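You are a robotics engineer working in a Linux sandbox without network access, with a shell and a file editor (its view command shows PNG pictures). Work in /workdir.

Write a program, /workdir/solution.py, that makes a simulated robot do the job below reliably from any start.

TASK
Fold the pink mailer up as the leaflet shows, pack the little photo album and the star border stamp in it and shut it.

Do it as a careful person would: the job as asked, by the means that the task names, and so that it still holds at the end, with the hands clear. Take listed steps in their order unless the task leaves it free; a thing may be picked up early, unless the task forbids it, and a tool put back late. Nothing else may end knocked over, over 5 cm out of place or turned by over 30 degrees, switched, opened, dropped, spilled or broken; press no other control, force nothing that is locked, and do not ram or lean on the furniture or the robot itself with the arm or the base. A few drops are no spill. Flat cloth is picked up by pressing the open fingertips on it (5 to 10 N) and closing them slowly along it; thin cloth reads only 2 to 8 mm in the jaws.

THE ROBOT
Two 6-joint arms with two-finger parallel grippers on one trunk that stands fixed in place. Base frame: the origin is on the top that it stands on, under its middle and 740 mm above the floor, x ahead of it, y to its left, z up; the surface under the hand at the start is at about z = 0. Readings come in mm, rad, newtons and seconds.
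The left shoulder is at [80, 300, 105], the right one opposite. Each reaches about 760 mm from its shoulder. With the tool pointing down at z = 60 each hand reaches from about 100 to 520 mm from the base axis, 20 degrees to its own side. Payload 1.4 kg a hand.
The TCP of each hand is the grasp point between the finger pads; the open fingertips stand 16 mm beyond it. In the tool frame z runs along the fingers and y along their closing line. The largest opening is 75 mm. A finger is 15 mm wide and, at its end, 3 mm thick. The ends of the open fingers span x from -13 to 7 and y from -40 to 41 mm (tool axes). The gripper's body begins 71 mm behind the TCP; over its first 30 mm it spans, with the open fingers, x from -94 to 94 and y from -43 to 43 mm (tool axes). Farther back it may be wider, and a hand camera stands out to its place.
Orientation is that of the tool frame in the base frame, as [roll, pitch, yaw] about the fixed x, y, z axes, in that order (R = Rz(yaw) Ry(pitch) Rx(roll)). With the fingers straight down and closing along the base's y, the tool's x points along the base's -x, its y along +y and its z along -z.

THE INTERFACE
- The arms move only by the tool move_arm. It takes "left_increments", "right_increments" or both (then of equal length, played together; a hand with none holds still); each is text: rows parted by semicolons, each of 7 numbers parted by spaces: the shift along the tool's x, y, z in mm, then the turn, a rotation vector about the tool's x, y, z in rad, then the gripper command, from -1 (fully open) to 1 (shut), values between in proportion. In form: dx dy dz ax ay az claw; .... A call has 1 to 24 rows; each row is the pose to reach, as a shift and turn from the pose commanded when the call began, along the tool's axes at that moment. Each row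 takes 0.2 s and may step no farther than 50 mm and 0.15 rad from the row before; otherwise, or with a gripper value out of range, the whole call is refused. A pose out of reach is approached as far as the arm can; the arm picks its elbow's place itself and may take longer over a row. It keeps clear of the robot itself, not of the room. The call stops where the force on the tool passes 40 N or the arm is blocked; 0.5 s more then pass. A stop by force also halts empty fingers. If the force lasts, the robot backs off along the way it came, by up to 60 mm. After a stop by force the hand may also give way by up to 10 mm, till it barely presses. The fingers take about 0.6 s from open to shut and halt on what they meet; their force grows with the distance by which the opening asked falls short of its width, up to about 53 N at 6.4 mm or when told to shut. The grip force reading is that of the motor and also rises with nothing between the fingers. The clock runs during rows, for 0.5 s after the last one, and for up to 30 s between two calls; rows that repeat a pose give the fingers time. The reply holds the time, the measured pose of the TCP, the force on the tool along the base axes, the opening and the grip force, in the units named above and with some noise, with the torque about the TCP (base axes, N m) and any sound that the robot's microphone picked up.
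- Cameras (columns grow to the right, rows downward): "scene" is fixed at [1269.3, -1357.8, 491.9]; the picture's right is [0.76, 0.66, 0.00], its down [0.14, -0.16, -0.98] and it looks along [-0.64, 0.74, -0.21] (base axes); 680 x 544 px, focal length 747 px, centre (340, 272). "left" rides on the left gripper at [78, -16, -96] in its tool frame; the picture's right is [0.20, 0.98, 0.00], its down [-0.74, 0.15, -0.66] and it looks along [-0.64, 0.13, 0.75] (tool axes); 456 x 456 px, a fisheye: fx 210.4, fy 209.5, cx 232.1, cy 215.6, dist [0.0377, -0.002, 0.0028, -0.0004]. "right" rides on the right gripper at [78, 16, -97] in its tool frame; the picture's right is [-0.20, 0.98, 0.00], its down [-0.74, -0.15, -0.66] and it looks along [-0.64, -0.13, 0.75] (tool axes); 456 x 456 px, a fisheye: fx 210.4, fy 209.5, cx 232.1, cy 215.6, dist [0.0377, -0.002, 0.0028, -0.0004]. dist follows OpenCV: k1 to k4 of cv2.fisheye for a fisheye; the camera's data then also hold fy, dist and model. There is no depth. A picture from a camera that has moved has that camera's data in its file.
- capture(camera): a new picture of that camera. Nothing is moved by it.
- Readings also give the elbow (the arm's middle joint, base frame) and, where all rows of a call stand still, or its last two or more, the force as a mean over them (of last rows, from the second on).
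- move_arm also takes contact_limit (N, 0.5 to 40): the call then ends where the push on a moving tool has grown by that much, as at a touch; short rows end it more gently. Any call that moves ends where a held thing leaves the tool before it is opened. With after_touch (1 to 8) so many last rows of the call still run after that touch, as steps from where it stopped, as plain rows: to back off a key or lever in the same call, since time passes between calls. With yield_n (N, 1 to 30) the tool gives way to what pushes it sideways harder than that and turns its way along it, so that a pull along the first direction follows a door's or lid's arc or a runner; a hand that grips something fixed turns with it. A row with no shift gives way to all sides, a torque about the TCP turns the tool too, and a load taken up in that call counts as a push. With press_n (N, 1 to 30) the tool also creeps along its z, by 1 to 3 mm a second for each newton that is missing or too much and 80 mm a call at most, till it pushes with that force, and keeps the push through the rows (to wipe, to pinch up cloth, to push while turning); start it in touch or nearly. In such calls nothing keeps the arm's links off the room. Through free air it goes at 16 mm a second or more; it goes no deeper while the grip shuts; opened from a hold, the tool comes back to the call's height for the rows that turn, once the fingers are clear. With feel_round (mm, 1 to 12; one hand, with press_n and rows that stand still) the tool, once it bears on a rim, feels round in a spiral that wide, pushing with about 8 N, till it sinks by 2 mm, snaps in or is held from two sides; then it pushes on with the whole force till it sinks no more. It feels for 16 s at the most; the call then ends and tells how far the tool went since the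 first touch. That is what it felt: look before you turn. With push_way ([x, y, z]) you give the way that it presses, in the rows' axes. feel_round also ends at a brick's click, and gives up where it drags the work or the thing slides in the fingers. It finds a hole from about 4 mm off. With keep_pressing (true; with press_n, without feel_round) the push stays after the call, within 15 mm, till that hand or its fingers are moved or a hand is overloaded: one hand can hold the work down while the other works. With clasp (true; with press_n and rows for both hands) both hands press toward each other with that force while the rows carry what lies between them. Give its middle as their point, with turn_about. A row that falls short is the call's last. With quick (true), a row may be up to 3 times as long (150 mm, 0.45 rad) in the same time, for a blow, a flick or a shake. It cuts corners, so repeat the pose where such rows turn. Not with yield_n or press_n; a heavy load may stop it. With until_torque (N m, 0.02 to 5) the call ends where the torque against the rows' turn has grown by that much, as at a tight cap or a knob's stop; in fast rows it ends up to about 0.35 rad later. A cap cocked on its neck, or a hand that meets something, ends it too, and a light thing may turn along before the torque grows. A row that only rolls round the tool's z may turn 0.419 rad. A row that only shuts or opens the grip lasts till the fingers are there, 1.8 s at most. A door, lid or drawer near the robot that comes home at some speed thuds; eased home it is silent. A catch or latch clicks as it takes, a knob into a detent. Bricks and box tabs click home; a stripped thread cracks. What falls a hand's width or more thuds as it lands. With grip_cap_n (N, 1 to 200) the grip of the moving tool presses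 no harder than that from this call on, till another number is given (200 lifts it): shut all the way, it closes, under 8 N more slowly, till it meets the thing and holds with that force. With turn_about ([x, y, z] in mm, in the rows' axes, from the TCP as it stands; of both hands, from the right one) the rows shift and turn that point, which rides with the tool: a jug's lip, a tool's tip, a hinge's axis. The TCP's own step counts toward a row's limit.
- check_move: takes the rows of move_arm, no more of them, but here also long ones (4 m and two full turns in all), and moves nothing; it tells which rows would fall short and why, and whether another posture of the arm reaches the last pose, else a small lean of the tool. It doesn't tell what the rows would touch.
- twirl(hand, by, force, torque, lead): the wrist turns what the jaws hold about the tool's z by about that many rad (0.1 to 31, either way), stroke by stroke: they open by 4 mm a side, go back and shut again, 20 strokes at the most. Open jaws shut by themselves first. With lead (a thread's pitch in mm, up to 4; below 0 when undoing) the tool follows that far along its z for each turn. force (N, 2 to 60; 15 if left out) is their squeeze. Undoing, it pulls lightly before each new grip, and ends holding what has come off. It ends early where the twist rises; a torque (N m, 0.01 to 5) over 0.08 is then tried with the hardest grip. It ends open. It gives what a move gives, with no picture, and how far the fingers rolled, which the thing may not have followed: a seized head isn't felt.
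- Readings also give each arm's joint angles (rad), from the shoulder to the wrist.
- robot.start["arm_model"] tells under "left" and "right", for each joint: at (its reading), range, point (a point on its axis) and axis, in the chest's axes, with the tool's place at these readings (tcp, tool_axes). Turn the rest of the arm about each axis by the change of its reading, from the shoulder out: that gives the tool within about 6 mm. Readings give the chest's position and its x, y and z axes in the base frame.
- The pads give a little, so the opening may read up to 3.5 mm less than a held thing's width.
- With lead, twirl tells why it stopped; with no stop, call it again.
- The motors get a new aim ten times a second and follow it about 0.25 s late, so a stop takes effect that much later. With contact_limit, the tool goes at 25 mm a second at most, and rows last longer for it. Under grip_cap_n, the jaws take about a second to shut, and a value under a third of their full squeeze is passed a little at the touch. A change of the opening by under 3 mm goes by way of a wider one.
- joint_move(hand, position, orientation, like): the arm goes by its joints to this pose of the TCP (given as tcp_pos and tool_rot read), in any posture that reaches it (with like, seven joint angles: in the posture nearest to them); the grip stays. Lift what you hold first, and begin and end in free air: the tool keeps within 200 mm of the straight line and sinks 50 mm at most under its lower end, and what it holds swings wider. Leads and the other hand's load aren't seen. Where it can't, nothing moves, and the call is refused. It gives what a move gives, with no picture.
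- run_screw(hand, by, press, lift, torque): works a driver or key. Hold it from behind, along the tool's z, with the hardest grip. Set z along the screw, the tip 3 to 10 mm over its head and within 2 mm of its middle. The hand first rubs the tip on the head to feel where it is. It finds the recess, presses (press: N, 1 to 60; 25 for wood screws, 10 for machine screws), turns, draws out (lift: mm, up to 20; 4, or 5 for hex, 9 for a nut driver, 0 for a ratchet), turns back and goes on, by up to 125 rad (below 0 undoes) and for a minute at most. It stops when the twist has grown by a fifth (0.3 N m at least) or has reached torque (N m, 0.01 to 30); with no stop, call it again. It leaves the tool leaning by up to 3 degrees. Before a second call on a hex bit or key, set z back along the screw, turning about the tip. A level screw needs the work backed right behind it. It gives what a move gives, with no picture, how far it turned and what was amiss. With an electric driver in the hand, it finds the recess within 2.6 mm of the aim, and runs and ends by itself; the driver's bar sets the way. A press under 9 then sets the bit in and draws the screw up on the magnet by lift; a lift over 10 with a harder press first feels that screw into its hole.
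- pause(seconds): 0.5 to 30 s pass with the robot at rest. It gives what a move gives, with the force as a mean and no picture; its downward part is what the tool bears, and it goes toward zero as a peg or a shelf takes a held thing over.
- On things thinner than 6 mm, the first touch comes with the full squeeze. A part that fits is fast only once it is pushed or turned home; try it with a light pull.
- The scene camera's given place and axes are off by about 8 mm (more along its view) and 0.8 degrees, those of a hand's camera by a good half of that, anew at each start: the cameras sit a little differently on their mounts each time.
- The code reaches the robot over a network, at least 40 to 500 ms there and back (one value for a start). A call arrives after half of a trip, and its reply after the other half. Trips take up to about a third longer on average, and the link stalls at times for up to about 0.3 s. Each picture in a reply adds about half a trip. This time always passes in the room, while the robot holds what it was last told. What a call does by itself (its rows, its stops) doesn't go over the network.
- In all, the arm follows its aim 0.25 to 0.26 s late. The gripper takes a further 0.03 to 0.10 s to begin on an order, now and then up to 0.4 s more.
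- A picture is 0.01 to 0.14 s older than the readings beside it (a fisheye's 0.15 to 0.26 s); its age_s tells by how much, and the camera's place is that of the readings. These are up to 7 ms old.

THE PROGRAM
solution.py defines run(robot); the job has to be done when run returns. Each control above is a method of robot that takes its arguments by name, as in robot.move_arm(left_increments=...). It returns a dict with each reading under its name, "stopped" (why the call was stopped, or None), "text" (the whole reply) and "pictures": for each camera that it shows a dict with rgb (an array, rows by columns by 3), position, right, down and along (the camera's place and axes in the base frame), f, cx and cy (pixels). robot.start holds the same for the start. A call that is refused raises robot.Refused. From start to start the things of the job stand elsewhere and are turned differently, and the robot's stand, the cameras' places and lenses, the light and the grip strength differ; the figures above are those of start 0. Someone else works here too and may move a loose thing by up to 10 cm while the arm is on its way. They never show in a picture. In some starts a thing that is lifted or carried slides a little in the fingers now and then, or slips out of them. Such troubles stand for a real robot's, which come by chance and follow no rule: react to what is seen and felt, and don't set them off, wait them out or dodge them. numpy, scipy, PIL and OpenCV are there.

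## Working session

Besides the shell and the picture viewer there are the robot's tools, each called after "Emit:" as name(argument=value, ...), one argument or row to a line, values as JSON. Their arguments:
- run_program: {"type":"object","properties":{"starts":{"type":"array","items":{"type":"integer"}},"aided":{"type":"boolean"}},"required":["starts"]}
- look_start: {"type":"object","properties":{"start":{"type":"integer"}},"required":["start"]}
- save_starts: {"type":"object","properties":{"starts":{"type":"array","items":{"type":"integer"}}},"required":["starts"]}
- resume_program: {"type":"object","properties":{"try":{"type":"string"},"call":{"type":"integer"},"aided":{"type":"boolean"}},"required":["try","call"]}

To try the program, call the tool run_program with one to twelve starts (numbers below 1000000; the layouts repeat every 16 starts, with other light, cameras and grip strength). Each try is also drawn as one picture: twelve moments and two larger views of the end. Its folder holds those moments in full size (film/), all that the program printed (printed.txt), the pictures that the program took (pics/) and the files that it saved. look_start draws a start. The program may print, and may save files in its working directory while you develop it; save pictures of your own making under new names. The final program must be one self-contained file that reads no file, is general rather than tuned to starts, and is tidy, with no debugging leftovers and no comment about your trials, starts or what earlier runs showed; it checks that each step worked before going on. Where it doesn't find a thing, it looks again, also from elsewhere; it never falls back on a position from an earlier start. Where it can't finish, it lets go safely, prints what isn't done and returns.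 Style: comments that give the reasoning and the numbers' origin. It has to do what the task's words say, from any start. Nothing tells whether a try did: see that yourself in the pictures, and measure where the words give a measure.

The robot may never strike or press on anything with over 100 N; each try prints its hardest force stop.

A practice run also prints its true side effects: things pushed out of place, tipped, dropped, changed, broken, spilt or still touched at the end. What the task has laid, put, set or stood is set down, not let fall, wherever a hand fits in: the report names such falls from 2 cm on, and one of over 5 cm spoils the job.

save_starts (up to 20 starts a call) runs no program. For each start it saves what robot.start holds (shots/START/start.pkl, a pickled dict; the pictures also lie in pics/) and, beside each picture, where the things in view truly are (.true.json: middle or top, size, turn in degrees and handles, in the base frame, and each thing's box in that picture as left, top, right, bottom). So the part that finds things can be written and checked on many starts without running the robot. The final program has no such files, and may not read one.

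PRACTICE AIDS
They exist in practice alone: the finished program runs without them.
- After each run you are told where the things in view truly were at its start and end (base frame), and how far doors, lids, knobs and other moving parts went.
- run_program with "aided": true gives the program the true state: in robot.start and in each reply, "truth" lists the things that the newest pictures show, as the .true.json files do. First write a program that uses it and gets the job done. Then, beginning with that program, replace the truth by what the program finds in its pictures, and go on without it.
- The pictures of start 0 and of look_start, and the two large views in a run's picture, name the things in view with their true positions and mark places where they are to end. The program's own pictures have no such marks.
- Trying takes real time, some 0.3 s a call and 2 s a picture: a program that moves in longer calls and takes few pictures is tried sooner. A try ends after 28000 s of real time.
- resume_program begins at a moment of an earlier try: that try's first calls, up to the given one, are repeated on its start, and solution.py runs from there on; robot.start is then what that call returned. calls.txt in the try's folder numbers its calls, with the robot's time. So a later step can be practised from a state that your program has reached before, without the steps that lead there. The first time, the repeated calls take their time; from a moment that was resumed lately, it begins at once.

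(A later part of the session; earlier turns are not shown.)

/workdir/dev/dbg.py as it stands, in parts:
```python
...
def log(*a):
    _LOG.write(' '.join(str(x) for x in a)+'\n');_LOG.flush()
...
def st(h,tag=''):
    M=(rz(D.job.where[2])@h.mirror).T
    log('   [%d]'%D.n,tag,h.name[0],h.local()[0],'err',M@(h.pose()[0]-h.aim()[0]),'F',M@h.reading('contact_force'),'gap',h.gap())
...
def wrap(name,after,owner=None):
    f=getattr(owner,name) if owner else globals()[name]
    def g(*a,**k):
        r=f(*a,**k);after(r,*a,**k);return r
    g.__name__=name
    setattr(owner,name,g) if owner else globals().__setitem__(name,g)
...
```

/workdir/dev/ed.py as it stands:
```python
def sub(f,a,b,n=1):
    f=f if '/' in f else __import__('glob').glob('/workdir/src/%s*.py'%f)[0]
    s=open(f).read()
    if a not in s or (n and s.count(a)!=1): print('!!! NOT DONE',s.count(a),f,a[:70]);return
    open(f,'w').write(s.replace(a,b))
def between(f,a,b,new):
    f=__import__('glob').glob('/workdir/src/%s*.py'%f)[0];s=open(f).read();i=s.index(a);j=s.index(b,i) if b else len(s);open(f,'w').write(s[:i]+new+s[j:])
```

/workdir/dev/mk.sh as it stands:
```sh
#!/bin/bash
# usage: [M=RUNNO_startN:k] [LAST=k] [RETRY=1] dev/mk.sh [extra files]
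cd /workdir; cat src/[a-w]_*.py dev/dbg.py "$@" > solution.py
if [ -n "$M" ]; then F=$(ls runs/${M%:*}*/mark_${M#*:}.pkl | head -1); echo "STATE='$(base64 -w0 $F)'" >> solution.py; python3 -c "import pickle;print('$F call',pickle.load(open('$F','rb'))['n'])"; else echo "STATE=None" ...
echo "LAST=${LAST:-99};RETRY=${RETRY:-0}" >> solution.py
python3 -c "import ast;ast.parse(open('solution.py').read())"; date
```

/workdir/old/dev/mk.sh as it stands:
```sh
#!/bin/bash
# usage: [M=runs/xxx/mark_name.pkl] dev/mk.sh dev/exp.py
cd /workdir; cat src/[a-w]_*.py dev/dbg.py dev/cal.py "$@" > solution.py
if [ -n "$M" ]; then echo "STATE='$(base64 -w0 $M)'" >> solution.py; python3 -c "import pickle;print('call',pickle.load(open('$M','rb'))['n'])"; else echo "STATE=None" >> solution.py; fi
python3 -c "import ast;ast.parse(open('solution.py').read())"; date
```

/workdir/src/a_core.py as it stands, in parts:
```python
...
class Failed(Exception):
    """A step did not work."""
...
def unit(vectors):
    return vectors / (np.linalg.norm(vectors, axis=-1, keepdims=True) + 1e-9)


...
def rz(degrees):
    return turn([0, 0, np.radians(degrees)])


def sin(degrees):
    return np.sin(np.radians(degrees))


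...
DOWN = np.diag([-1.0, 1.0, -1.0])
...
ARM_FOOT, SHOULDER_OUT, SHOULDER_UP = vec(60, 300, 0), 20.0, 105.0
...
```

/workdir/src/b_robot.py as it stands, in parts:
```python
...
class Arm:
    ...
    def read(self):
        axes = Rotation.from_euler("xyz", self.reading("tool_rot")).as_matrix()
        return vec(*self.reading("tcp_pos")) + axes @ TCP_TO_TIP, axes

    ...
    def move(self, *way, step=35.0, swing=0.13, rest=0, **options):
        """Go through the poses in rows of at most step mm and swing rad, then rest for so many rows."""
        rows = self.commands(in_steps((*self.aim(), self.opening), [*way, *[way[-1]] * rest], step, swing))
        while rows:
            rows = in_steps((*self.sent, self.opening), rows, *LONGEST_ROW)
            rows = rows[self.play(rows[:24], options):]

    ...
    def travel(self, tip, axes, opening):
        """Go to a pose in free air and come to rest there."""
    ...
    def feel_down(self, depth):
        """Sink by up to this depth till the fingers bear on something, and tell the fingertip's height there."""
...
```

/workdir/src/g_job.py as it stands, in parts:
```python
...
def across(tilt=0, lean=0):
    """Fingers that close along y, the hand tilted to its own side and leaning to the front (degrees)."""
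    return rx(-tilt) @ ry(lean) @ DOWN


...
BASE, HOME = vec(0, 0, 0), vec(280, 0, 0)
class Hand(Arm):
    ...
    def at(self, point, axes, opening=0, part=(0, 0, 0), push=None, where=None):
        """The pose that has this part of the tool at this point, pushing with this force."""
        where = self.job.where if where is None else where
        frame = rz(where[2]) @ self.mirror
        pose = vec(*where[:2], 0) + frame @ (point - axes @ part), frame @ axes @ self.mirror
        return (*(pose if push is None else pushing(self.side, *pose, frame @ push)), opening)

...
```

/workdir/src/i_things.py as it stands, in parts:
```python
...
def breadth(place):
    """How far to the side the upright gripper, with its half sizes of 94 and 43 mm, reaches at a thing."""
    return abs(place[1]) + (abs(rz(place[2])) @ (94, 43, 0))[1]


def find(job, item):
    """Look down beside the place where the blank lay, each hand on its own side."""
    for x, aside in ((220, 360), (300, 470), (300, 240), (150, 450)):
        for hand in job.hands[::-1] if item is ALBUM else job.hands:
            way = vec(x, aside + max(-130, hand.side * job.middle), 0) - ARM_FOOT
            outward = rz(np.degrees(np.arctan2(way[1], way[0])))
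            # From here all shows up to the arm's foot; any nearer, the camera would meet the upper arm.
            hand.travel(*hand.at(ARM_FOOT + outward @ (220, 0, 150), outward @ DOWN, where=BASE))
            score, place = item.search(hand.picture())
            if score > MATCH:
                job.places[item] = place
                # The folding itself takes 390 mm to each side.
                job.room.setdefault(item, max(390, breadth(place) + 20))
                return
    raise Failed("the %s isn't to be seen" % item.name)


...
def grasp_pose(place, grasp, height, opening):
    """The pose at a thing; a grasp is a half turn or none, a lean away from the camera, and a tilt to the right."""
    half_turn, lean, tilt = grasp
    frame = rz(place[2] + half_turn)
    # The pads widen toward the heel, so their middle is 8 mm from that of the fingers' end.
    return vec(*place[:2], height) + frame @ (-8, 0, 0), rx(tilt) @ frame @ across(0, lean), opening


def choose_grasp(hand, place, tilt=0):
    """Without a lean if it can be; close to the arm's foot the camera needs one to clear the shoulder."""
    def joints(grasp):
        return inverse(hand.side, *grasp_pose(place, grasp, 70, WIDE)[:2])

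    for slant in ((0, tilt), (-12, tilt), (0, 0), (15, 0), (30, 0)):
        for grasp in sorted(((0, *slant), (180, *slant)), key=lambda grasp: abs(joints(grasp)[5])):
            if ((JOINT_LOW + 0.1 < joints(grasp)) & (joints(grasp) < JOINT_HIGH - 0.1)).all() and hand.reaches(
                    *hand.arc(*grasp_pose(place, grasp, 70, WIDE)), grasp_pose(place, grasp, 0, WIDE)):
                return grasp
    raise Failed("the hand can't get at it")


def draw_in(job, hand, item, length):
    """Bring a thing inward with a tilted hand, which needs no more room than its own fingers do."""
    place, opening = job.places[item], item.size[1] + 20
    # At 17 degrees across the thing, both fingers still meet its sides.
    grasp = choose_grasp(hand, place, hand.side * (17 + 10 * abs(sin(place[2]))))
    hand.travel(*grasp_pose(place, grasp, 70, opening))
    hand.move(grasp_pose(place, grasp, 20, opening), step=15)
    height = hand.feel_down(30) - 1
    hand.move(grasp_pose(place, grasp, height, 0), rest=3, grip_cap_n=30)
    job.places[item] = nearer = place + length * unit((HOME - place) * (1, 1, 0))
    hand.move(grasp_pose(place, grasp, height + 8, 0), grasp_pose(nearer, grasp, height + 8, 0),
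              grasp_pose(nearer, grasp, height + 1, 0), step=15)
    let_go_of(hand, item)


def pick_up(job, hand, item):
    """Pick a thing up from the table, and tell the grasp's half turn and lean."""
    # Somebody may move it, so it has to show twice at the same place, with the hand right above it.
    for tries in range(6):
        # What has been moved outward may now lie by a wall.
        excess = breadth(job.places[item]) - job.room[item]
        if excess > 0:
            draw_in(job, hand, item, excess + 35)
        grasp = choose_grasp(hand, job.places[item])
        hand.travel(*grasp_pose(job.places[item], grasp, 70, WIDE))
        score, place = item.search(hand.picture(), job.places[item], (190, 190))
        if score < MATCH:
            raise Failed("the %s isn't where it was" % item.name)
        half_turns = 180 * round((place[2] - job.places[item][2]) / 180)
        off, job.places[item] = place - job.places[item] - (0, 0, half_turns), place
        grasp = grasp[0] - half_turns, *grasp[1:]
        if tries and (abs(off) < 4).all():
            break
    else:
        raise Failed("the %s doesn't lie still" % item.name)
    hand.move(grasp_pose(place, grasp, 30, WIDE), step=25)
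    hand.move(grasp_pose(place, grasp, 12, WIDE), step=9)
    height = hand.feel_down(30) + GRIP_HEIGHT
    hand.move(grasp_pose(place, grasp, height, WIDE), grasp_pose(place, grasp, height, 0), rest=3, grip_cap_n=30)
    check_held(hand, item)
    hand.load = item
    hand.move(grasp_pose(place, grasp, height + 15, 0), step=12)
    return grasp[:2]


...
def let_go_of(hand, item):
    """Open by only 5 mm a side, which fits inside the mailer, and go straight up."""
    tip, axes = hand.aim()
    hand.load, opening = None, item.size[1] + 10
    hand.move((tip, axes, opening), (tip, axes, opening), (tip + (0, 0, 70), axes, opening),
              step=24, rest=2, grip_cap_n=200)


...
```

```bash
cd /workdir && cat dev/dbg.py; cat dev/ed.py; ls runs | tail -20; cat runs/071_start63*/printed.txt | tail -40
```

```text
import pickle,time,sys,base64,traceback,zlib
np.set_printoptions(precision=1,suppress=True,linewidth=200)
_LOG=open('log.txt','w')
def log(*a):
    _LOG.write(' '.join(str(x) for x in a)+'\n');_LOG.flush()
NAMES={'front wall':'front','back wall':'back','lid':'lid','tuck flap':'flap'}
SHORT={'front':'F','back':'B','lid':'L','flap':'f'}
for _s,_t in(('right',1),('left',-1)):
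    for _n,_k,_z in(('inner wall','inner','in'),('wall top','top','top'),('outer wall','outer','out'),('front ear','front ear','fe'),('back ear','back ear','be'),('lid wing','wing','w')):
        NAMES[_s+' '+_n]=(_k,_t);SHORT[_k,_t]=_z+'+-'[_t<0]
class D: n=0;where=None;tilt=0;ang={};items={};job=None;view=None
_call=Link.call
def call(s,control,**a):
    D.n+=1
    try: r=_call(s,control,**a)
    except Failed as e: log('   [%d] REFUSED'%D.n,e);raise
    for t in r.get('truth') or []:
        if t['name']=='pink mailer': D.where=vec(*t['centre'][:2],t['yaw']-90);D.tilt=t['tilt']
        elif 'now' in t and t['name'][12:] in NAMES: D.ang[NAMES[t['name'][12:]]]=t['now']
        elif t['name'][-5:] in('album','stamp') and 'centre' in t: D.items[t['name'][-5:]]=(*t['centre'],t['yaw'],t['tilt'])
    for l in r['text'].split('\n'):
        if not l.startswith(('left_','right_','time','chest','taken','truth','every row')) and 'joints allow' not in l and 'stops so far' not in l: log('   [%d]'%D.n,l[:170])
    if control=='move_arm':
        F={h.name[0]:vec(*h.reading('contact_force')) for h in D.job.hands}
        if max(map(np.linalg.norm,F.values()))>D.big:
            f=sys._getframe()
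            while f.f_code.co_name in('call','play','travel','move','g'): f=f.f_back
            log('   [%d] BIG'%D.n,f.f_code.co_name,f.f_lineno,*[x for k,v in F.items() for x in(k,v.round())])
    if control=='capture':
        c=a['camera'];p=r['pictures'][c];cv2.imwrite('v%03d%s.png'%(D.n,c[0]),p['rgb'][...,::-1]);J=D.job
        f=sys._getframe();st=[]
        while f: st.append(f.f_code.co_name);f=f.f_back
        pickle.dump(dict(lens={k:x for k,x in p.items() if k!='rgb'},cam=c,where=D.where,tilt=D.tilt,ang=dict(D.ang),items=dict(D.items),errors={h.name:h.errors for h in J.hands},poses={h.name:(*h.pose(),h.gap()) for h in J.hands},prior=(J.where,dict(J.angles)),stack=st,tag=getattr(D,'tag',None)),open('v%03d.pkl'%D.n,'wb'))
    elif control=='move_arm' and D.trace:
        f=sys._getframe()
        while f.f_code.co_name in('call','play','travel','move','g'): f=f.f_back
        h=D.job.left if 'left_increments' in a else D.job.right
        if f.f_code.co_name in D.trace:
            D.tag='t';s.call('capture',camera=h.name);M=(rz(D.job.where[2])@h.mirror).T
            log('[%d]'%D.n,f.f_code.co_name[:9],h.name[0],h.local()[0].round(),'F',(M@h.reading('contact_force')).round(),'g%.0f'%h.gap(),(D.where+D.bias).round(),'tilt %d'%D.tilt if D.tilt>1 else '',angs(D.ang,[k for k in D.ang if abs(D.ang[k]-D.last.get(k,0))>1]));D.last.update({k:v for k,v in D.ang.items() if abs(v-D.last.get(k,0))>1});D.tag=None
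    return r
D.trace=();D.big=27;D.last={}
Link.call=call
def angs(a,keys=None): return ' '.join('%s=%.0f'%(SHORT[k],x) for k,x in sorted(a.items(),key=str) if (k in keys if keys is not None else abs(x)>2.5 and not(isinstance(k,tuple) and k[0]!='wing' and abs(x-90)<3.5 and a.get(('outer',k[1]),0)>80)))
def st(h,tag=''):
    M=(rz(D.job.where[2])@h.mirror).T
    log('   [%d]'%D.n,tag,h.name[0],h.local()[0],'err',M@(h.pose()[0]-h.aim()[0]),'F',M@h.reading('contact_force'),'gap',h.gap())
def see(tag,*cams):
    D.tag=tag
    for c in cams: D.job.link.call('capture',camera=getattr(c,'name',c))
    D.tag=None;log('[%d]'%D.n,tag,D.where,'tilt %d'%D.tilt if D.tilt>1 else '',angs(D.ang))
def wrap(name,after,owner=None):
    f=getattr(owner,name) if owner else globals()[name]
    def g(*a,**k):
        r=f(*a,**k);after(r,*a,**k);return r
    g.__name__=name
    setattr(owner,name,g) if owner else globals().__setitem__(name,g)
wrap('search_blank',lambda r,*a:log('search',r[0],'%.2f'%r[1],'true',D.where))
wrap('calibrate',lambda r,arms,shots,*a:log('cal',r[0],'true',D.where,'n',len(shots),'miss',r[1].round(0).astype(int),'cam',*[h.errors[15:] for h in arms]))
wrap('search',lambda r,s,*a,**k:log('[%d]'%D.n,s.name,'%.2f'%r[0],r[1],'true',D.items.get(s.name)),Item)
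wrap('feel_down',lambda r,s,*a:st(s,'felt %.1f'%r),Arm)
wrap('choose_grasp',lambda r,*a:r[1] and log('   grasp',r))
wrap('lid_ajar',lambda r,*a:log('ajar',r))
def _fit(r,views,where,angles,unknown,span):
    keys=set(unknown)|{k for k in('front','back') if angles.get(k)}
    log('[%d]'%D.n,'fit',views.arm.name[0],r[0],'s %.2f'%r[2],angs(r[1],keys),*(['| d',r[0]-D.where-D.bias,angs(D.ang,keys)] if D.where is not None else []))
D.bias=np.zeros(3)
wrap('fit_mailer',_fit)
def _bias(r,*a):
    if D.where is not None: D.bias=r[0]-D.where
wrap('calibrate',_bias)
def mark(J,k):
    s=dict(n=D.n,k=k,job={a:b for a,b in J.__dict__.items() if a not in('link','hands','left','right','places','brought','room')},places={i.name:p for i,p in J.places.items()},
      hands=[{a:b for a,b in h.__dict__.items() if a not in('link','job','other')} for h in J.hands],readings={a:b for a,b in J.link.readings.items() if a not in('pictures','truth','text')},D=(D.where,D.ang,D.items,D.bias))
    pickle.dump(s,open('mark_%d.pkl'%k,'wb'))
def restore(J):
    s=pickle.loads(base64.b64decode(STATE));D.n=s['n'];J.__dict__.update(s['job']);J.places={i:s['places'][i.name] for i in(ALBUM,STAMP) if i.name in s['places']}
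    for h,d in zip(J.hands,s['hands']): h.__dict__.update(d);h.exact=h.hold is not None
    J.room={i:max(390,breadth(p)+20) for i,p in J.places.items()}
    J.link.readings.update(s['readings']);D.where,D.ang,D.items,D.bias=s['D'];return s['k']
def run(robot):
    J=D.job=Job(robot);first=restore(J) if STATE else 0
    for k,(what,step,*args) in enumerate(plan(J)):
        if k<first: continue
        if k: mark(J,k)
        if k>=LAST: break
        log('==',k,step.__name__,*[getattr(a,"name","") for a in args],'call',D.n,'t=%.0f'%J.link.readings['time'])
        try: attempt(J,step,*args) if RETRY else step(J,*args)
        except Exception as e:
            log('FAIL',repr(e),[(t.name,t.lineno) for t in traceback.extract_tb(e.__traceback__)][1:4]);see('end','left','right','scene');return
    see('END t=%.0f'%J.link.readings['time'],'scene');log(D.items)
def sub(f,a,b,n=1):
    f=f if '/' in f else __import__('glob').glob('/workdir/src/%s*.py'%f)[0]
    s=open(f).read()
    if a not in s or (n and s.count(a)!=1): print('!!! NOT DONE',s.count(a),f,a[:70]);return
    open(f,'w').write(s.replace(a,b))
def between(f,a,b,new):
    f=__import__('glob').glob('/workdir/src/%s*.py'%f)[0];s=open(f).read();i=s.index(a);j=s.index(b,i) if b else len(s);open(f,'w').write(s[:i]+new+s[j:])
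067_start51
067_start52
067_start53
067_start54
067_start55
067_start56
067_start57
067_start58
068_start57
069_start57
070_start57
071_start57
071_start59
071_start60
071_start61
071_start62
071_start63
071_start64
071_start73
072_start63
Trouble: the album isn't between the fingers.
Trouble: the hand can't get at it.
Trouble: the hand can't get at it.
Trouble: the hand can't get at it.
Trouble: the hand can't get at it.
Trouble: the hand can't get at it.
Trouble: the hand can't get at it.
Trouble: the hand can't get at it.
```

```bash
cd /workdir && grep -n "album" runs/071_start63*/log.txt | tail -12 | cut -c1-170
cat > /tmp/e.py <<'EOF'
exec(open('dev/ed.py').read())
sub('i','''    for x, aside in ((220, 360), (300, 470), (300, 240), (150, 450)):''','''    for x, aside, lean in ((220, 360, 0), (300, 470, 0), (300, 240, 0), (150, 450, 0), (300, 300, 14)):''')
sub('i','''            # From here all shows up to the arm's foot; any nearer, the camera would meet the upper arm.
            hand.travel(*hand.at(ARM_FOOT + outward @ (220, 0, 150), outward @ DOWN, where=BASE))''','''            # Any nearer, the camera would meet the upper arm; with a lean it sees right up to the arm's foot.
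            hand.travel(*hand.at(ARM_FOOT + outward @ (220, 0, 150), outward @ across(0, lean), where=BASE))''')
sub('i','''                return grasp
    raise Failed("the hand can't get at it")
''','''                return grasp
    return None
''')
between('i','def draw_in','    # Somebody may move it','''def drag(job, hand, item, shift, offset=0, tilt=0):
    """Grip a thing this far along it from its middle, and shift it over the table."""
    place, opening = job.places[item] + rz(job.places[item][2]) @ (offset, 0, 0), item.size[1] + 20
    grasp = choose_grasp(hand, place, tilt)
    if grasp is None:
        raise Failed("the hand can't get at the %s" % item.name)
    hand.travel(*grasp_pose(place, grasp, 70, opening))
    hand.move(grasp_pose(place, grasp, 20, opening), step=15)
    height = hand.feel_down(30) - 1
    hand.move(grasp_pose(place, grasp, height, 0), rest=3, grip_cap_n=30)
    hand.move(grasp_pose(place, grasp, height + 8, 0), grasp_pose(place + shift, grasp, height + 8, 0),
              grasp_pose(place + shift, grasp, height + 1, 0), step=15)
    let_go_of(hand, item)
    job.places[item] = job.places[item] + shift


def get_at(job, hand, item):
    """A grasp for a thing. If that has been moved to an awkward place, it is first drawn out of it."""
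    place = job.places[item]
    excess = breadth(place) - job.room[item]
    if excess > 0:
        # There may be a wall. Tilted by 17 degrees across the thing, the hand needs no more room
        # than its fingers do, and both of these still meet the thing's sides.
        inward = unit((HOME - place) * (1, 1, 0))
        drag(job, hand, item, (excess + 35) * inward, tilt=hand.side * (17 + 10 * abs(sin(place[2]))))
    for _ in range(3):
        place = job.places[item]
        grasp = choose_grasp(hand, place)
        if grasp:
            return grasp
        # Right at the arm's foot only the far end is in reach; 38 mm keeps the pads on the shorter thing.
        outward = unit((place - ARM_FOOT * (1, hand.side, 1)) * (1, 1, 0))
        drag(job, hand, item, 80 * outward, offset=38 * outward @ rz(place[2])[:, 0])
    raise Failed("the hand can't get at the %s" % item.name)


def pick_up(job, hand, item):
    """Pick a thing up from the table, and tell the grasp's half turn and lean."""
''')
sub('i','''        # What has been moved outward may now lie by a wall.
        excess = breadth(job.places[item]) - job.room[item]
        if excess > 0:
            draw_in(job, hand, item, excess + 35)
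        grasp = choose_grasp(hand, job.places[item])
''','''        grasp = get_at(job, hand, item)
''')
sub('dev/dbg.py',"lambda r,*a:r[1] and log('   grasp',r)","lambda r,*a:(r is None or r[1]) and log('   grasp',r)")
EOF
python3 /tmp/e.py
cat > dev/x.py <<'EOF'
wrap('drag',lambda r,j,h,i,l,**k:st(h,'drawn %s'%j.places[i]))
EOF
sed -n 40,110p src/i_things.py; M=071_start63:11 RETRY=1 LAST=12 dev/mk.sh dev/x.py
```

```text
11:[45] album 0.67 [ 132. -106.  154.] true (134.0, -119.0, 10.0, 152.0, 0)
12:[48] album 0.67 [ 132. -106.  154.] true (134.0, -119.0, 10.0, 152.0, 0)
64:== 11 pack album  call 341 t=654
66:[348] album 0.82 [ 243. -297.    0.] true (247.0, -303.0, 10.0, -1.0, 0)
67:[351] album 0.82 [ 242. -296.    0.] true (247.0, -303.0, 10.0, -1.0, 0)
72:[363] album 0.59 [ 175. -271.   -1.] true (176.0, -275.0, 10.0, -2.0, 0)
78:[373] album 0.59 [ 175. -271.   -1.] true (176.0, -275.0, 10.0, -2.0, 0)
84:[383] album 0.59 [ 175. -272.   -1.] true (176.0, -275.0, 10.0, -2.0, 0)
90:[393] album 0.59 [ 175. -272.   -1.] true (176.0, -275.0, 10.0, -2.0, 0)
96:[403] album 0.59 [ 175. -271.   -1.] true (176.0, -275.0, 10.0, -2.0, 0)
102:[413] album 0.61 [ 176. -272.   -1.] true (176.0, -275.0, 10.0, -2.0, 0)
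108:[423] album 0.58 [ 175. -271.   -1.] true (176.0, -275.0, 10.0, -2.0, 0)
    """The pose at a thing; a grasp is a half turn or none, a lean away from the camera, and a tilt to the right."""
    half_turn, lean, tilt = grasp
    frame = rz(place[2] + half_turn)
    # The pads widen toward the heel, so their middle is 8 mm from that of the fingers' end.
    return vec(*place[:2], height) + frame @ (-8, 0, 0), rx(tilt) @ frame @ across(0, lean), opening


def choose_grasp(hand, place, tilt=0):
    """Without a lean if it can be; close to the arm's foot the camera needs one to clear the shoulder."""
    def joints(grasp):
        return inverse(hand.side, *grasp_pose(place, grasp, 70, WIDE)[:2])

    for slant in ((0, tilt), (-12, tilt), (0, 0), (15, 0), (30, 0)):
        for grasp in sorted(((0, *slant), (180, *slant)), key=lambda grasp: abs(joints(grasp)[5])):
            if ((JOINT_LOW + 0.1 < joints(grasp)) & (joints(grasp) < JOINT_HIGH - 0.1)).all() and hand.reaches(
                    *hand.arc(*grasp_pose(place, grasp, 70, WIDE)), grasp_pose(place, grasp, 0, WIDE)):
                return grasp
    return None


def drag(job, hand, item, shift, offset=0, tilt=0):
    """Grip a thing this far along it from its middle, and shift it over the table."""
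    place, opening = job.places[item] + rz(job.places[item][2]) @ (offset, 0, 0), item.size[1] + 20
    grasp = choose_grasp(hand, place, tilt)
    if grasp is None:
        raise Failed("the hand can't get at the %s" % item.name)
    hand.travel(*grasp_pose(place, grasp, 70, opening))
    hand.move(grasp_pose(place, grasp, 20, opening), step=15)
    height = hand.feel_down(30) - 1
    hand.move(grasp_pose(place, grasp, height, 0), rest=3, grip_cap_n=30)
    hand.move(grasp_pose(place, grasp, height + 8, 0), grasp_pose(place + shift, grasp, height + 8, 0),
              grasp_pose(place + shift, grasp, height + 1, 0), step=15)
    let_go_of(hand, item)
    job.places[item] = job.places[item] + shift


def get_at(job, hand, item):
    """A grasp for a thing. If that has been moved to an awkward place, it is first drawn out of it."""
    place = job.places[item]
    excess = breadth(place) - job.room[item]
    if excess > 0:
        # There may be a wall. Tilted by 17 degrees across the thing, the hand needs no more room
        # than its fingers do, and both of these still meet the thing's sides.
        inward = unit((HOME - place) * (1, 1, 0))
        drag(job, hand, item, (excess + 35) * inward, tilt=hand.side * (17 + 10 * abs(sin(place[2]))))
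    for _ in range(3):
        place = job.places[item]
        grasp = choose_grasp(hand, place)
        if grasp:
            return grasp
        # Right at the arm's foot only the far end is in reach; 38 mm keeps the pads on the shorter thing.
        outward = unit((place - ARM_FOOT * (1, hand.side, 1)) * (1, 1, 0))
        drag(job, hand, item, 80 * outward, offset=38 * outward @ rz(place[2])[:, 0])
    raise Failed("the hand can't get at the %s" % item.name)


def pick_up(job, hand, item):
    """Pick a thing up from the table, and tell the grasp's half turn and lean."""
    # Somebody may move it, so it has to show twice at the same place, with the hand right above it.
    for tries in range(6):
        grasp = get_at(job, hand, item)
        hand.travel(*grasp_pose(job.places[item], grasp, 70, WIDE))
        score, place = item.search(hand.picture(), job.places[item], (190, 190))
        if score < MATCH:
            raise Failed("the %s isn't where it was" % item.name)
        half_turns = 180 * round((place[2] - job.places[item][2]) / 180)
        off, job.places[item] = place - job.places[item] - (0, 0, half_turns), place
        grasp = grasp[0] - half_turns, *grasp[1:]
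        if tries and (abs(off) < 4).all():
            break
    else:
runs/071_start63/mark_11.pkl call 341
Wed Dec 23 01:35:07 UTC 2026
```

Emit:
resume_program(
  try="071_start63",
  call=341,
  aided=true,
)

```text
start 63: the program ran to its end; ended at 742 s after 73 calls; force stops 0; side effects: none; picture: runs/073_start63/film.png
truly, at the start (base frame, mm): pink mailer middle [238.0, 141.0, 2.0], turned 73.0 degrees; little photo album middle [134.0, -119.0, 10.0], turned 152.0 degrees; pink mailer inside top [234.0, 142.0, 3.0], turned 73.0 degrees; star border stamp middle [252.0, 544.0, 11.0], turned 62.0 degrees; pink mailer right front ear middle [353.0, 221.0, 2.0], turned to -0.0 degrees (shut 90.0, open 0.0); pink mailer right inner wall middle [293.0, 322.0, 2.0], turned to 0.0 degrees (shut 90.0, open 0.0); pink mailer right wall top middle [283.0, 289.0, 2.0], turned to 0.0 degrees (shut 90.0, open 0.0); pink mailer right outer wall middle [273.0, 256.0, 2.0], turned to -0.0 degrees (shut 90.0, open 0.0); pink mailer front wall middle [322.0, 115.0, 2.0], turned to 0.0 degrees (shut 90.0, open 0.0); pink mailer right back ear middle [187.0, 271.0, 2.0], turned to 0.0 degrees (shut 90.0, open 0.0); pink mailer back wall middle [154.0, 166.0, 2.0], turned to -0.0 degrees (shut 90.0, open 0.0); pink mailer right lid wing middle [100.0, 287.0, 2.0], turned to 0.0 degrees (shut 90.0, open 0.0); pink mailer left front ear middle [290.0, 10.0, 2.0], turned to -0.0 degrees (shut 90.0, open 0.0); pink mailer left outer wall middle [204.0, 26.0, 2.0], turned to -0.0 degrees (shut 90.0, open 0.0); pink mailer left inner wall middle [184.0, -41.0, 2.0], turned to 0.0 degrees (shut 90.0, open 0.0); pink mailer lid middle [71.0, 191.0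, 2.0], turned to -0.0 degrees (shut 90.0, open 0.0)
truly, at the end (base frame, mm): pink mailer middle [281.0, -11.0, 2.0], turned 90.0 degrees; little photo album middle [276.0, -9.0, 13.0], turned 89.0 degrees; star border stamp middle [252.0, 544.0, 11.0], turned 62.0 degrees; pink mailer left lid wing middle [218.0, -111.0, 120.0], turned to 1.3 degrees (shut 90.0, open 0.0); pink mailer right lid wing middle [219.0, 90.0, 120.0], turned to 0.2 degrees (shut 90.0, open 0.0); pink mailer left wall top middle [281.0, -96.0, 65.0], turned to 88.2 degrees (shut 90.0, open 0.0); pink mailer right wall top middle [282.0, 74.0, 64.0], turned to 93.6 degrees (shut 90.0, open 0.0); pink mailer left outer wall middle [281.0, -100.0, 33.0], turned to 89.5 degrees (shut 90.0, open 0.0); pink mailer left inner wall middle [281.0, -93.0, 34.0], turned to 91.1 degrees (shut 90.0, open 0.0); pink mailer right outer wall middle [282.0, 77.0, 33.0], turned to 89.6 degrees (shut 90.0, open 0.0); pink mailer right front ear middle [315.0, 74.0, 33.0], turned to 89.5 degrees (shut 90.0, open 0.0); pink mailer left back ear middle [247.0, -96.0, 33.0], turned to 89.5 degrees (shut 90.0, open 0.0); pink mailer right inner wall middle [282.0, 70.0, 33.0], turned to 85.8 degrees (shut 90.0, open 0.0); pink mailer right back ear middle [249.0, 74.0, 33.0], turned to 89.5 degrees (shut 90.0, open 0.0); pink mailer lid middle [218.0, -11.0, 119.0], turned to 0.2 degrees (shut 90.0, open 0.0); pink mailer tuck flap middle [213.0, -11.0, 202.0], turned to 0.0 degrees (shut 90.0, open 0.0)
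truly, parts that move: pink mailer right front ear turns from 90 (shut) to 0 (open) degrees: -0 at the start, -0 to 152.2 on the way, 89.5 at the end; pink mailer right inner wall turns from 90 (shut) to 0 (open) degrees: 0 at the start, 0 to 106.6 on the way, 85.8 at the end; pink mailer right wall top turns from 90 (shut) to 0 (open) degrees: 0 at the start, -0.3 to 99.1 on the way, 93.6 at the end; pink mailer right outer wall turns from 90 (shut) to 0 (open) degrees: -0 at the start, -0 to 90.4 on the way, 89.6 at the end; pink mailer front wall turns from 90 (shut) to 0 (open) degrees: 0 at the start, -4.1 to 107.6 on the way, 87.9 at the end; pink mailer right back ear turns from 90 (shut) to 0 (open) degrees: 0 at the start, -38.6 to 150 on the way, 89.5 at the end; pink mailer back wall turns from 90 (shut) to 0 (open) degrees: -0 at the start, -0.1 to 150.7 on the way, 86.4 at the end; pink mailer right lid wing turns from 90 (shut) to 0 (open) degrees: 0 at the start, 0 to 0.3 on the way, 0.2 at the end
Trouble: the album isn't between the fingers.
```

```bash
cd /workdir && cut -c1-170 runs/073_start63*/log.txt
```

```text
== 11 pack album  call 341 t=654
[346] fit r [279.1  -3.8   0.2] s 0.78 B=86 F=88 | d [0.8 0.8 0.2] B=86 F=88
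[350] album 0.83 [ 243. -297.    0.] true (247.0, -303.0, 10.0, -1.0, 0)
[353] album 0.82 [ 243. -296.    0.] true (247.0, -303.0, 10.0, -1.0, 0)
   [356] BIG feel_down 364 l [-1. -0. -0.] r [ 4. -4. 27.]
   [357] BIG feel_down 364 l [-0. -0. -0.] r [ 5. -6. 36.]
   [357] felt 16.0 r [-48.7 289.6  14.3] err [-3.3 -2.4  8.3] F [ 5.1  6.3 36.4] gap 74.5
[362] fit r [280.   -4.5   0.1] s 0.79 B=86 F=88 | d [1.7 0.1 0.1] B=86 F=88
[365] album 0.60 [ 176. -270.    1.] true (177.0, -274.0, 10.0, -1.0, 0)
   [366] right hand would fall short: row 5 (row 5: the arm would meet the robot's body; short by 66.0 mm and 0.0 rad; no clear posture reaches the last pose from here; i
   [367] right hand would fall short: row 4, 5 (row 4: the arm would meet the robot's body; short by 15.0 mm and 0.052 rad; no clear posture reaches the last pose from he
   [368] right hand would fall short: row 5 (row 5: the arm would meet the robot's body; short by 66.0 mm and 0.0 rad; no clear posture reaches the last pose from here; i
   [369] right hand would fall short: row 4 (row 4: the arm would meet the robot's body; short by 30.0 mm and 0.0 rad; no clear posture reaches the last pose from here; i
   grasp None
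   [370] right hand would fall short: row 4 (row 4: the arm would meet the robot's body; short by 30.0 mm and 0.0 rad; no clear posture reaches the last pose from here; i
   [371] right hand would fall short: row 5 (row 5: the arm would meet the robot's body; short by 66.0 mm and 0.0 rad; no clear posture reaches the last pose from here; i
   [372] right hand would fall short: row 4 (row 4: the arm would meet the robot's body; short by 30.0 mm and 0.0 rad; no clear posture reaches the last pose from here; i
   grasp (0, 15, 0)
   [382] felt 3.3 r [-76.7 265.4   1.8] err [-1.1  0.6  2.7] F [ 3.3  1.9 13.5] gap 71.8
   [385] drawn [ 253.5 -250.     1. ] r [  0.5 245.   71.8] err [-1.3  0.  -1.6] F [-0.8  1.2 -0.9] gap 62.5
[388] album 0.82 [ 252.5 -250.     1. ] true (257.0, -257.0, 10.0, -1.0, 0)
[390] album 0.82 [ 252.5 -250.     1. ] true (257.0, -257.0, 10.0, -1.0, 0)
   [397] felt 0.9 r [-37.5 244.7  -0.2] err [-1.4 -0.9  2.8] F [-0.2 -1.3  9.4] gap 74.9
[402] fit l [277.7  -7.9  -0.2] s 0.76 B=86 F=88 | d [-0.6 -3.3 -0.2] B=86 F=88
   [408] felt 13.2 r [-4.5  7.9 12. ] err [-2.4 -0.2  4. ] F [ 1.1 -1.5 10.2] gap 51.5
[411] album 0.79 [268.7  -1.9  89.8] true (276.0, -9.0, 13.0, 89.0, 0)
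[414] END t=742 [281. -11.   0.]  B=86 F=88 in+=86 top+=94
{'album': (276.0, -9.0, 13.0, 89.0, 0), 'stamp': (252.0, 544.0, 11.0, 62.0, 0)}
```

```bash
cd /workdir && cat src/[a-w]_*.py > solution.py && awk 'length>120' solution.py; python3 -m pyflakes solution.py 2>/dev/null; python3 -c "import ast;ast.parse(open('solution.py').read())"; cp solution.py keep/sol_074.py; wc solution.py
```

```text
 1744 11148 83377 solution.py
```

Emit:
run_program(
  starts=[65,66,67,68,69,70,71,72,74,75],
)

```text
start 65: the program ran to its end; ended at 936 s after 469 calls; force stops 0; side effects: none; picture: runs/074_start65/film.png
truly, at the start (base frame, mm): pink mailer middle [255.0, -159.0, 2.0], turned 79.0 degrees; little photo album middle [223.0, -599.0, 10.0], turned 69.0 degrees; pink mailer inside top [251.0, -158.0, 3.0], turned 79.0 degrees; star border stamp middle [173.0, 73.0, 11.0], turned 14.0 degrees; pink mailer left front ear middle [318.0, -284.0, 2.0], turned to -0.0 degrees (shut 90.0, open 0.0); pink mailer front wall middle [341.0, -176.0, 2.0], turned to 0.0 degrees (shut 90.0, open 0.0); pink mailer left outer wall middle [231.0, -276.0, 2.0], turned to -0.0 degrees (shut 90.0, open 0.0); pink mailer left wall top middle [224.0, -310.0, 2.0], turned to 0.0 degrees (shut 90.0, open 0.0); pink mailer left inner wall middle [218.0, -344.0, 2.0], turned to 0.0 degrees (shut 90.0, open 0.0); pink mailer right front ear middle [362.0, -68.0, 2.0], turned to -0.0 degrees (shut 90.0, open 0.0); pink mailer left back ear middle [148.0, -249.0, 2.0], turned to 0.0 degrees (shut 90.0, open 0.0); pink mailer back wall middle [169.0, -141.0, 2.0], turned to -0.0 degrees (shut 90.0, open 0.0); pink mailer right outer wall middle [279.0, -41.0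, 2.0], turned to -0.0 degrees (shut 90.0, open 0.0); pink mailer right inner wall middle [292.0, 27.0, 2.0], turned to 0.0 degrees (shut 90.0, open 0.0); pink mailer right wall top middle [286.0, -7.0, 2.0], turned to 0.0 degrees (shut 90.0, open 0.0); pink mailer right back ear middle [192.0, -34.0, 2.0], turned to 0.0 degrees (shut 90.0, open 0.0)
truly, at the end (base frame, mm): pink mailer middle [256.0, 3.0, 2.0], turned 76.0 degrees; little photo album middle [253.0, 7.0, 13.0], turned -105.0 degrees; star border stamp middle [253.0, 2.0, 34.0], turned -105.0 degrees; pink mailer right wall top middle [277.0, 86.0, 65.0], turned to 88.9 degrees (shut 90.0, open 0.0); pink mailer left wall top middle [235.0, -79.0, 64.0], turned to 93.0 degrees (shut 90.0, open 0.0); pink mailer right outer wall middle [278.0, 89.0, 33.0], turned to 89.6 degrees (shut 90.0, open 0.0); pink mailer right inner wall middle [276.0, 82.0, 34.0], turned to 90.4 degrees (shut 90.0, open 0.0); pink mailer right lid wing middle [273.0, 76.0, 39.0], turned to 94.9 degrees (shut 90.0, open 0.0); pink mailer left outer wall middle [234.0, -82.0, 33.0], turned to 89.6 degrees (shut 90.0, open 0.0); pink mailer left inner wall middle [236.0, -75.0, 33.0], turned to 86.3 degrees (shut 90.0, open 0.0); pink mailer left lid wing middle [236.0, -69.0, 39.0], turned to 95.4 degrees (shut 90.0, open 0.0); pink mailer lid middle [255.0, 4.0, 62.0], turned to 91.2 degrees (shut 90.0, open 0.0); pink mailer front wall middle [312.0, -11.0, 33.0], turned to 87.0 degrees (shut 90.0, open 0.0); pink mailer tuck flap middle [308.0, -10.0, 32.0], turned to 88.4 degrees (shut 90.0, open 0.0); pink mailer back wall middle [202.0, 17.0, 33.0], turned to 91.2 degrees (shut 90.0, open 0.0)
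truly, parts that move: pink mailer left front ear turns from 90 (shut) to 0 (open) degrees: -0 at the start, -0 to 151.2 on the way, 89.5 at the end; pink mailer front wall turns from 90 (shut) to 0 (open) degrees: 0 at the start, -5 to 108.5 on the way, 87 at the end; pink mailer left outer wall turns from 90 (shut) to 0 (open) degrees: -0 at the start, -1.6 to 90.4 on the way, 89.6 at the end; pink mailer left wall top turns from 90 (shut) to 0 (open) degrees: 0 at the start, -0.1 to 99.3 on the way, 93 at the end; pink mailer left inner wall turns from 90 (shut) to 0 (open) degrees: 0 at the start, 0 to 107.1 on the way, 86.3 at the end; pink mailer right front ear turns from 90 (shut) to 0 (open) degrees: -0 at the start, -0 to 149.5 on the way, 89.5 at the end; pink mailer left back ear turns from 90 (shut) to 0 (open) degrees: 0 at the start, -45 to 148.7 on the way, 89.5 at the end; pink mailer back wall turns from 90 (shut) to 0 (open) degrees: -0 at the start, -0.1 to 152.3 on the way, 91.2 at the end
The mailer is folded, packed and shut.

start 66: the program ran to its end; ended at 1064 s after 487 calls; force stops 0; side effects: none; picture: runs/074_start66/film.png
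truly, at the start (base frame, mm): pink mailer middle [234.0, -24.0, 2.0], turned 107.0 degrees; little photo album middle [291.0, -365.0, 10.0], turned 150.0 degrees; pink mailer inside top [230.0, -25.0, 3.0], turned 107.0 degrees; star border stamp middle [289.0, 268.0, 11.0], turned 61.0 degrees; pink mailer left inner wall middle [290.0, -204.0, 2.0], turned to 0.0 degrees (shut 90.0, open 0.0); pink mailer left wall top middle [280.0, -171.0, 2.0], turned to 0.0 degrees (shut 90.0, open 0.0); pink mailer left front ear middle [349.0, -103.0, 2.0], turned to -0.0 degrees (shut 90.0, open 0.0); pink mailer left outer wall middle [270.0, -138.0, 2.0], turned to -0.0 degrees (shut 90.0, open 0.0); pink mailer right front ear middle [283.0, 107.0, 2.0], turned to -0.0 degrees (shut 90.0, open 0.0); pink mailer left back ear middle [184.0, -155.0, 2.0], turned to 0.0 degrees (shut 90.0, open 0.0); pink mailer right inner wall middle [177.0, 157.0, 2.0], turned to 0.0 degrees (shut 90.0, open 0.0); pink mailer right wall top middle [187.0, 124.0, 2.0], turned to 0.0 degrees (shut 90.0, open 0.0); pink mailer right outer wall middle [198.0, 91.0, 2.0], turned to -0.0 degrees (shut 90.0, open 0.0); pink mailer front wall middle [317.0, 3.0, 2.0], turned to 0.0 degrees (shut 90.0, open 0.0); pink mailer left lid wing middle [97.0, -172.0, 2.0], turned to 0.0 degrees (shut 90.0, open 0.0); pink mailer back wall middle [150.0, -50.0, 2.0], turned to -0.0 degrees (shut 90.0, open 0.0)
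truly, at the end (base frame, mm): pink mailer middle [257.0, 2.0, 2.0], turned 76.0 degrees; little photo album middle [252.0, 5.0, 13.0], turned -104.0 degrees; star border stamp middle [255.0, 3.0, 34.0], turned -104.0 degrees; pink mailer right wall top middle [278.0, 84.0, 65.0], turned to 89.4 degrees (shut 90.0, open 0.0); pink mailer left wall top middle [236.0, -81.0, 64.0], turned to 91.3 degrees (shut 90.0, open 0.0); pink mailer right outer wall middle [279.0, 87.0, 33.0], turned to 89.6 degrees (shut 90.0, open 0.0); pink mailer left front ear middle [268.0, -89.0, 33.0], turned to 89.5 degrees (shut 90.0, open 0.0); pink mailer right inner wall middle [277.0, 81.0, 34.0], turned to 89.9 degrees (shut 90.0, open 0.0); pink mailer right lid wing middle [275.0, 75.0, 39.0], turned to 94.4 degrees (shut 90.0, open 0.0); pink mailer left outer wall middle [235.0, -84.0, 33.0], turned to 89.6 degrees (shut 90.0, open 0.0); pink mailer left inner wall middle [237.0, -77.0, 33.0], turned to 88.0 degrees (shut 90.0, open 0.0); pink mailer left lid wing middle [238.0, -71.0, 39.0], turned to 93.7 degrees (shut 90.0, open 0.0); pink mailer lid middle [257.0, 2.0, 62.0], turned to 91.2 degrees (shut 90.0, open 0.0); pink mailer front wall middle [313.0, -13.0, 33.0], turned to 87.6 degrees (shut 90.0, open 0.0); pink mailer tuck flap middle [309.0, -12.0, 32.0], turned to 88.4 degrees (shut 90.0, open 0.0); pink mailer back wall middle [203.0, 15.0, 33.0], turned to 91.2 degrees (shut 90.0, open 0.0)
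truly, parts that move: pink mailer left inner wall turns from 90 (shut) to 0 (open) degrees: 0 at the start, 0 to 112 on the way, 88 at the end; pink mailer left wall top turns from 90 (shut) to 0 (open) degrees: 0 at the start, 0 to 99.2 on the way, 91.3 at the end; pink mailer left front ear turns from 90 (shut) to 0 (open) degrees: -0 at the start, -0 to 146.6 on the way, 89.5 at the end; pink mailer left outer wall turns from 90 (shut) to 0 (open) degrees: -0 at the start, -1.5 to 90.4 on the way, 89.6 at the end; pink mailer right front ear turns from 90 (shut) to 0 (open) degrees: -0 at the start, -0 to 152.9 on the way, 89.7 at the end; pink mailer left back ear turns from 90 (shut) to 0 (open) degrees: 0 at the start, -40.2 to 148.9 on the way, 89.5 at the end; pink mailer right inner wall turns from 90 (shut) to 0 (open) degrees: 0 at the start, 0 to 111.3 on the way, 89.9 at the end; pink mailer right wall top turns from 90 (shut) to 0 (open) degrees: 0 at the start, -0.3 to 92.1 on the way, 89.4 at the end
The mailer is folded, packed and shut.

start 67: the program ran to its end; ended at 1109 s after 493 calls; force stops 0; side effects: none; picture: runs/074_start67/film.png
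truly, at the start (base frame, mm): pink mailer middle [232.0, 129.0, 2.0], turned 123.0 degrees; little photo album middle [251.0, -261.0, 10.0], turned 31.0 degrees; star border stamp middle [209.0, 427.0, 11.0], turned 45.0 degrees; pink mailer right inner wall middle [130.0, 288.0, 2.0], turned to 0.0 degrees (shut 90.0, open 0.0); pink mailer left inner wall middle [334.0, -31.0, 2.0], turned to 0.0 degrees (shut 90.0, open 0.0); pink mailer right front ear middle [245.0, 268.0, 2.0], turned to -0.0 degrees (shut 90.0, open 0.0); pink mailer right wall top middle [148.0, 259.0, 2.0], turned to 0.0 degrees (shut 90.0, open 0.0); pink mailer right outer wall middle [167.0, 230.0, 2.0], turned to -0.0 degrees (shut 90.0, open 0.0); pink mailer left wall top middle [315.0, -2.0, 2.0], turned to 0.0 degrees (shut 90.0, open 0.0); pink mailer left back ear middle [218.0, -11.0, 2.0], turned to 0.0 degrees (shut 90.0, open 0.0); pink mailer left outer wall middle [296.0, 28.0, 2.0], turned to -0.0 degrees (shut 90.0, open 0.0); pink mailer left lid wing middle [139.0, -50.0, 2.0], turned to 0.0 degrees (shut 90.0, open 0.0); pink mailer right back ear middle [99.0, 174.0, 2.0], turned to 0.0 degrees (shut 90.0, open 0.0); pink mailer front wall middle [306.0, 176.0, 2.0], turned to 0.0 degrees (shut 90.0, open 0.0); pink mailer left front ear middle [364.0, 83.0, 2.0], turned to -0.0 degrees (shut 90.0, open 0.0)
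truly, at the end (base frame, mm): pink mailer middle [266.0, 9.0, 2.0], turned 74.0 degrees; little photo album middle [264.0, 12.0, 13.0], turned 74.0 degrees; star border stamp middle [266.0, 9.0, 34.0], turned -106.0 degrees; pink mailer right wall top middle [290.0, 91.0, 65.0], turned to 84.7 degrees (shut 90.0, open 0.0); pink mailer left wall top middle [243.0, -73.0, 65.0], turned to 83.5 degrees (shut 90.0, open 0.0); pink mailer right outer wall middle [290.0, 94.0, 33.0], turned to 89.6 degrees (shut 90.0, open 0.0); pink mailer right lid wing middle [286.0, 81.0, 39.0], turned to 95.6 degrees (shut 90.0, open 0.0); pink mailer left outer wall middle [242.0, -76.0, 33.0], turned to 89.6 degrees (shut 90.0, open 0.0); pink mailer left inner wall middle [244.0, -69.0, 34.0], turned to 95.8 degrees (shut 90.0, open 0.0); pink mailer left lid wing middle [245.0, -63.0, 39.0], turned to 94.3 degrees (shut 90.0, open 0.0); pink mailer front wall middle [322.0, -7.0, 33.0], turned to 87.2 degrees (shut 90.0, open 0.0); pink mailer lid middle [266.0, 9.0, 62.0], turned to 91.2 degrees (shut 90.0, open 0.0); pink mailer tuck flap middle [318.0, -6.0, 32.0], turned to 88.4 degrees (shut 90.0, open 0.0); pink mailer back wall middle [212.0, 25.0, 33.0], turned to 91.2 degrees (shut 90.0, open 0.0)
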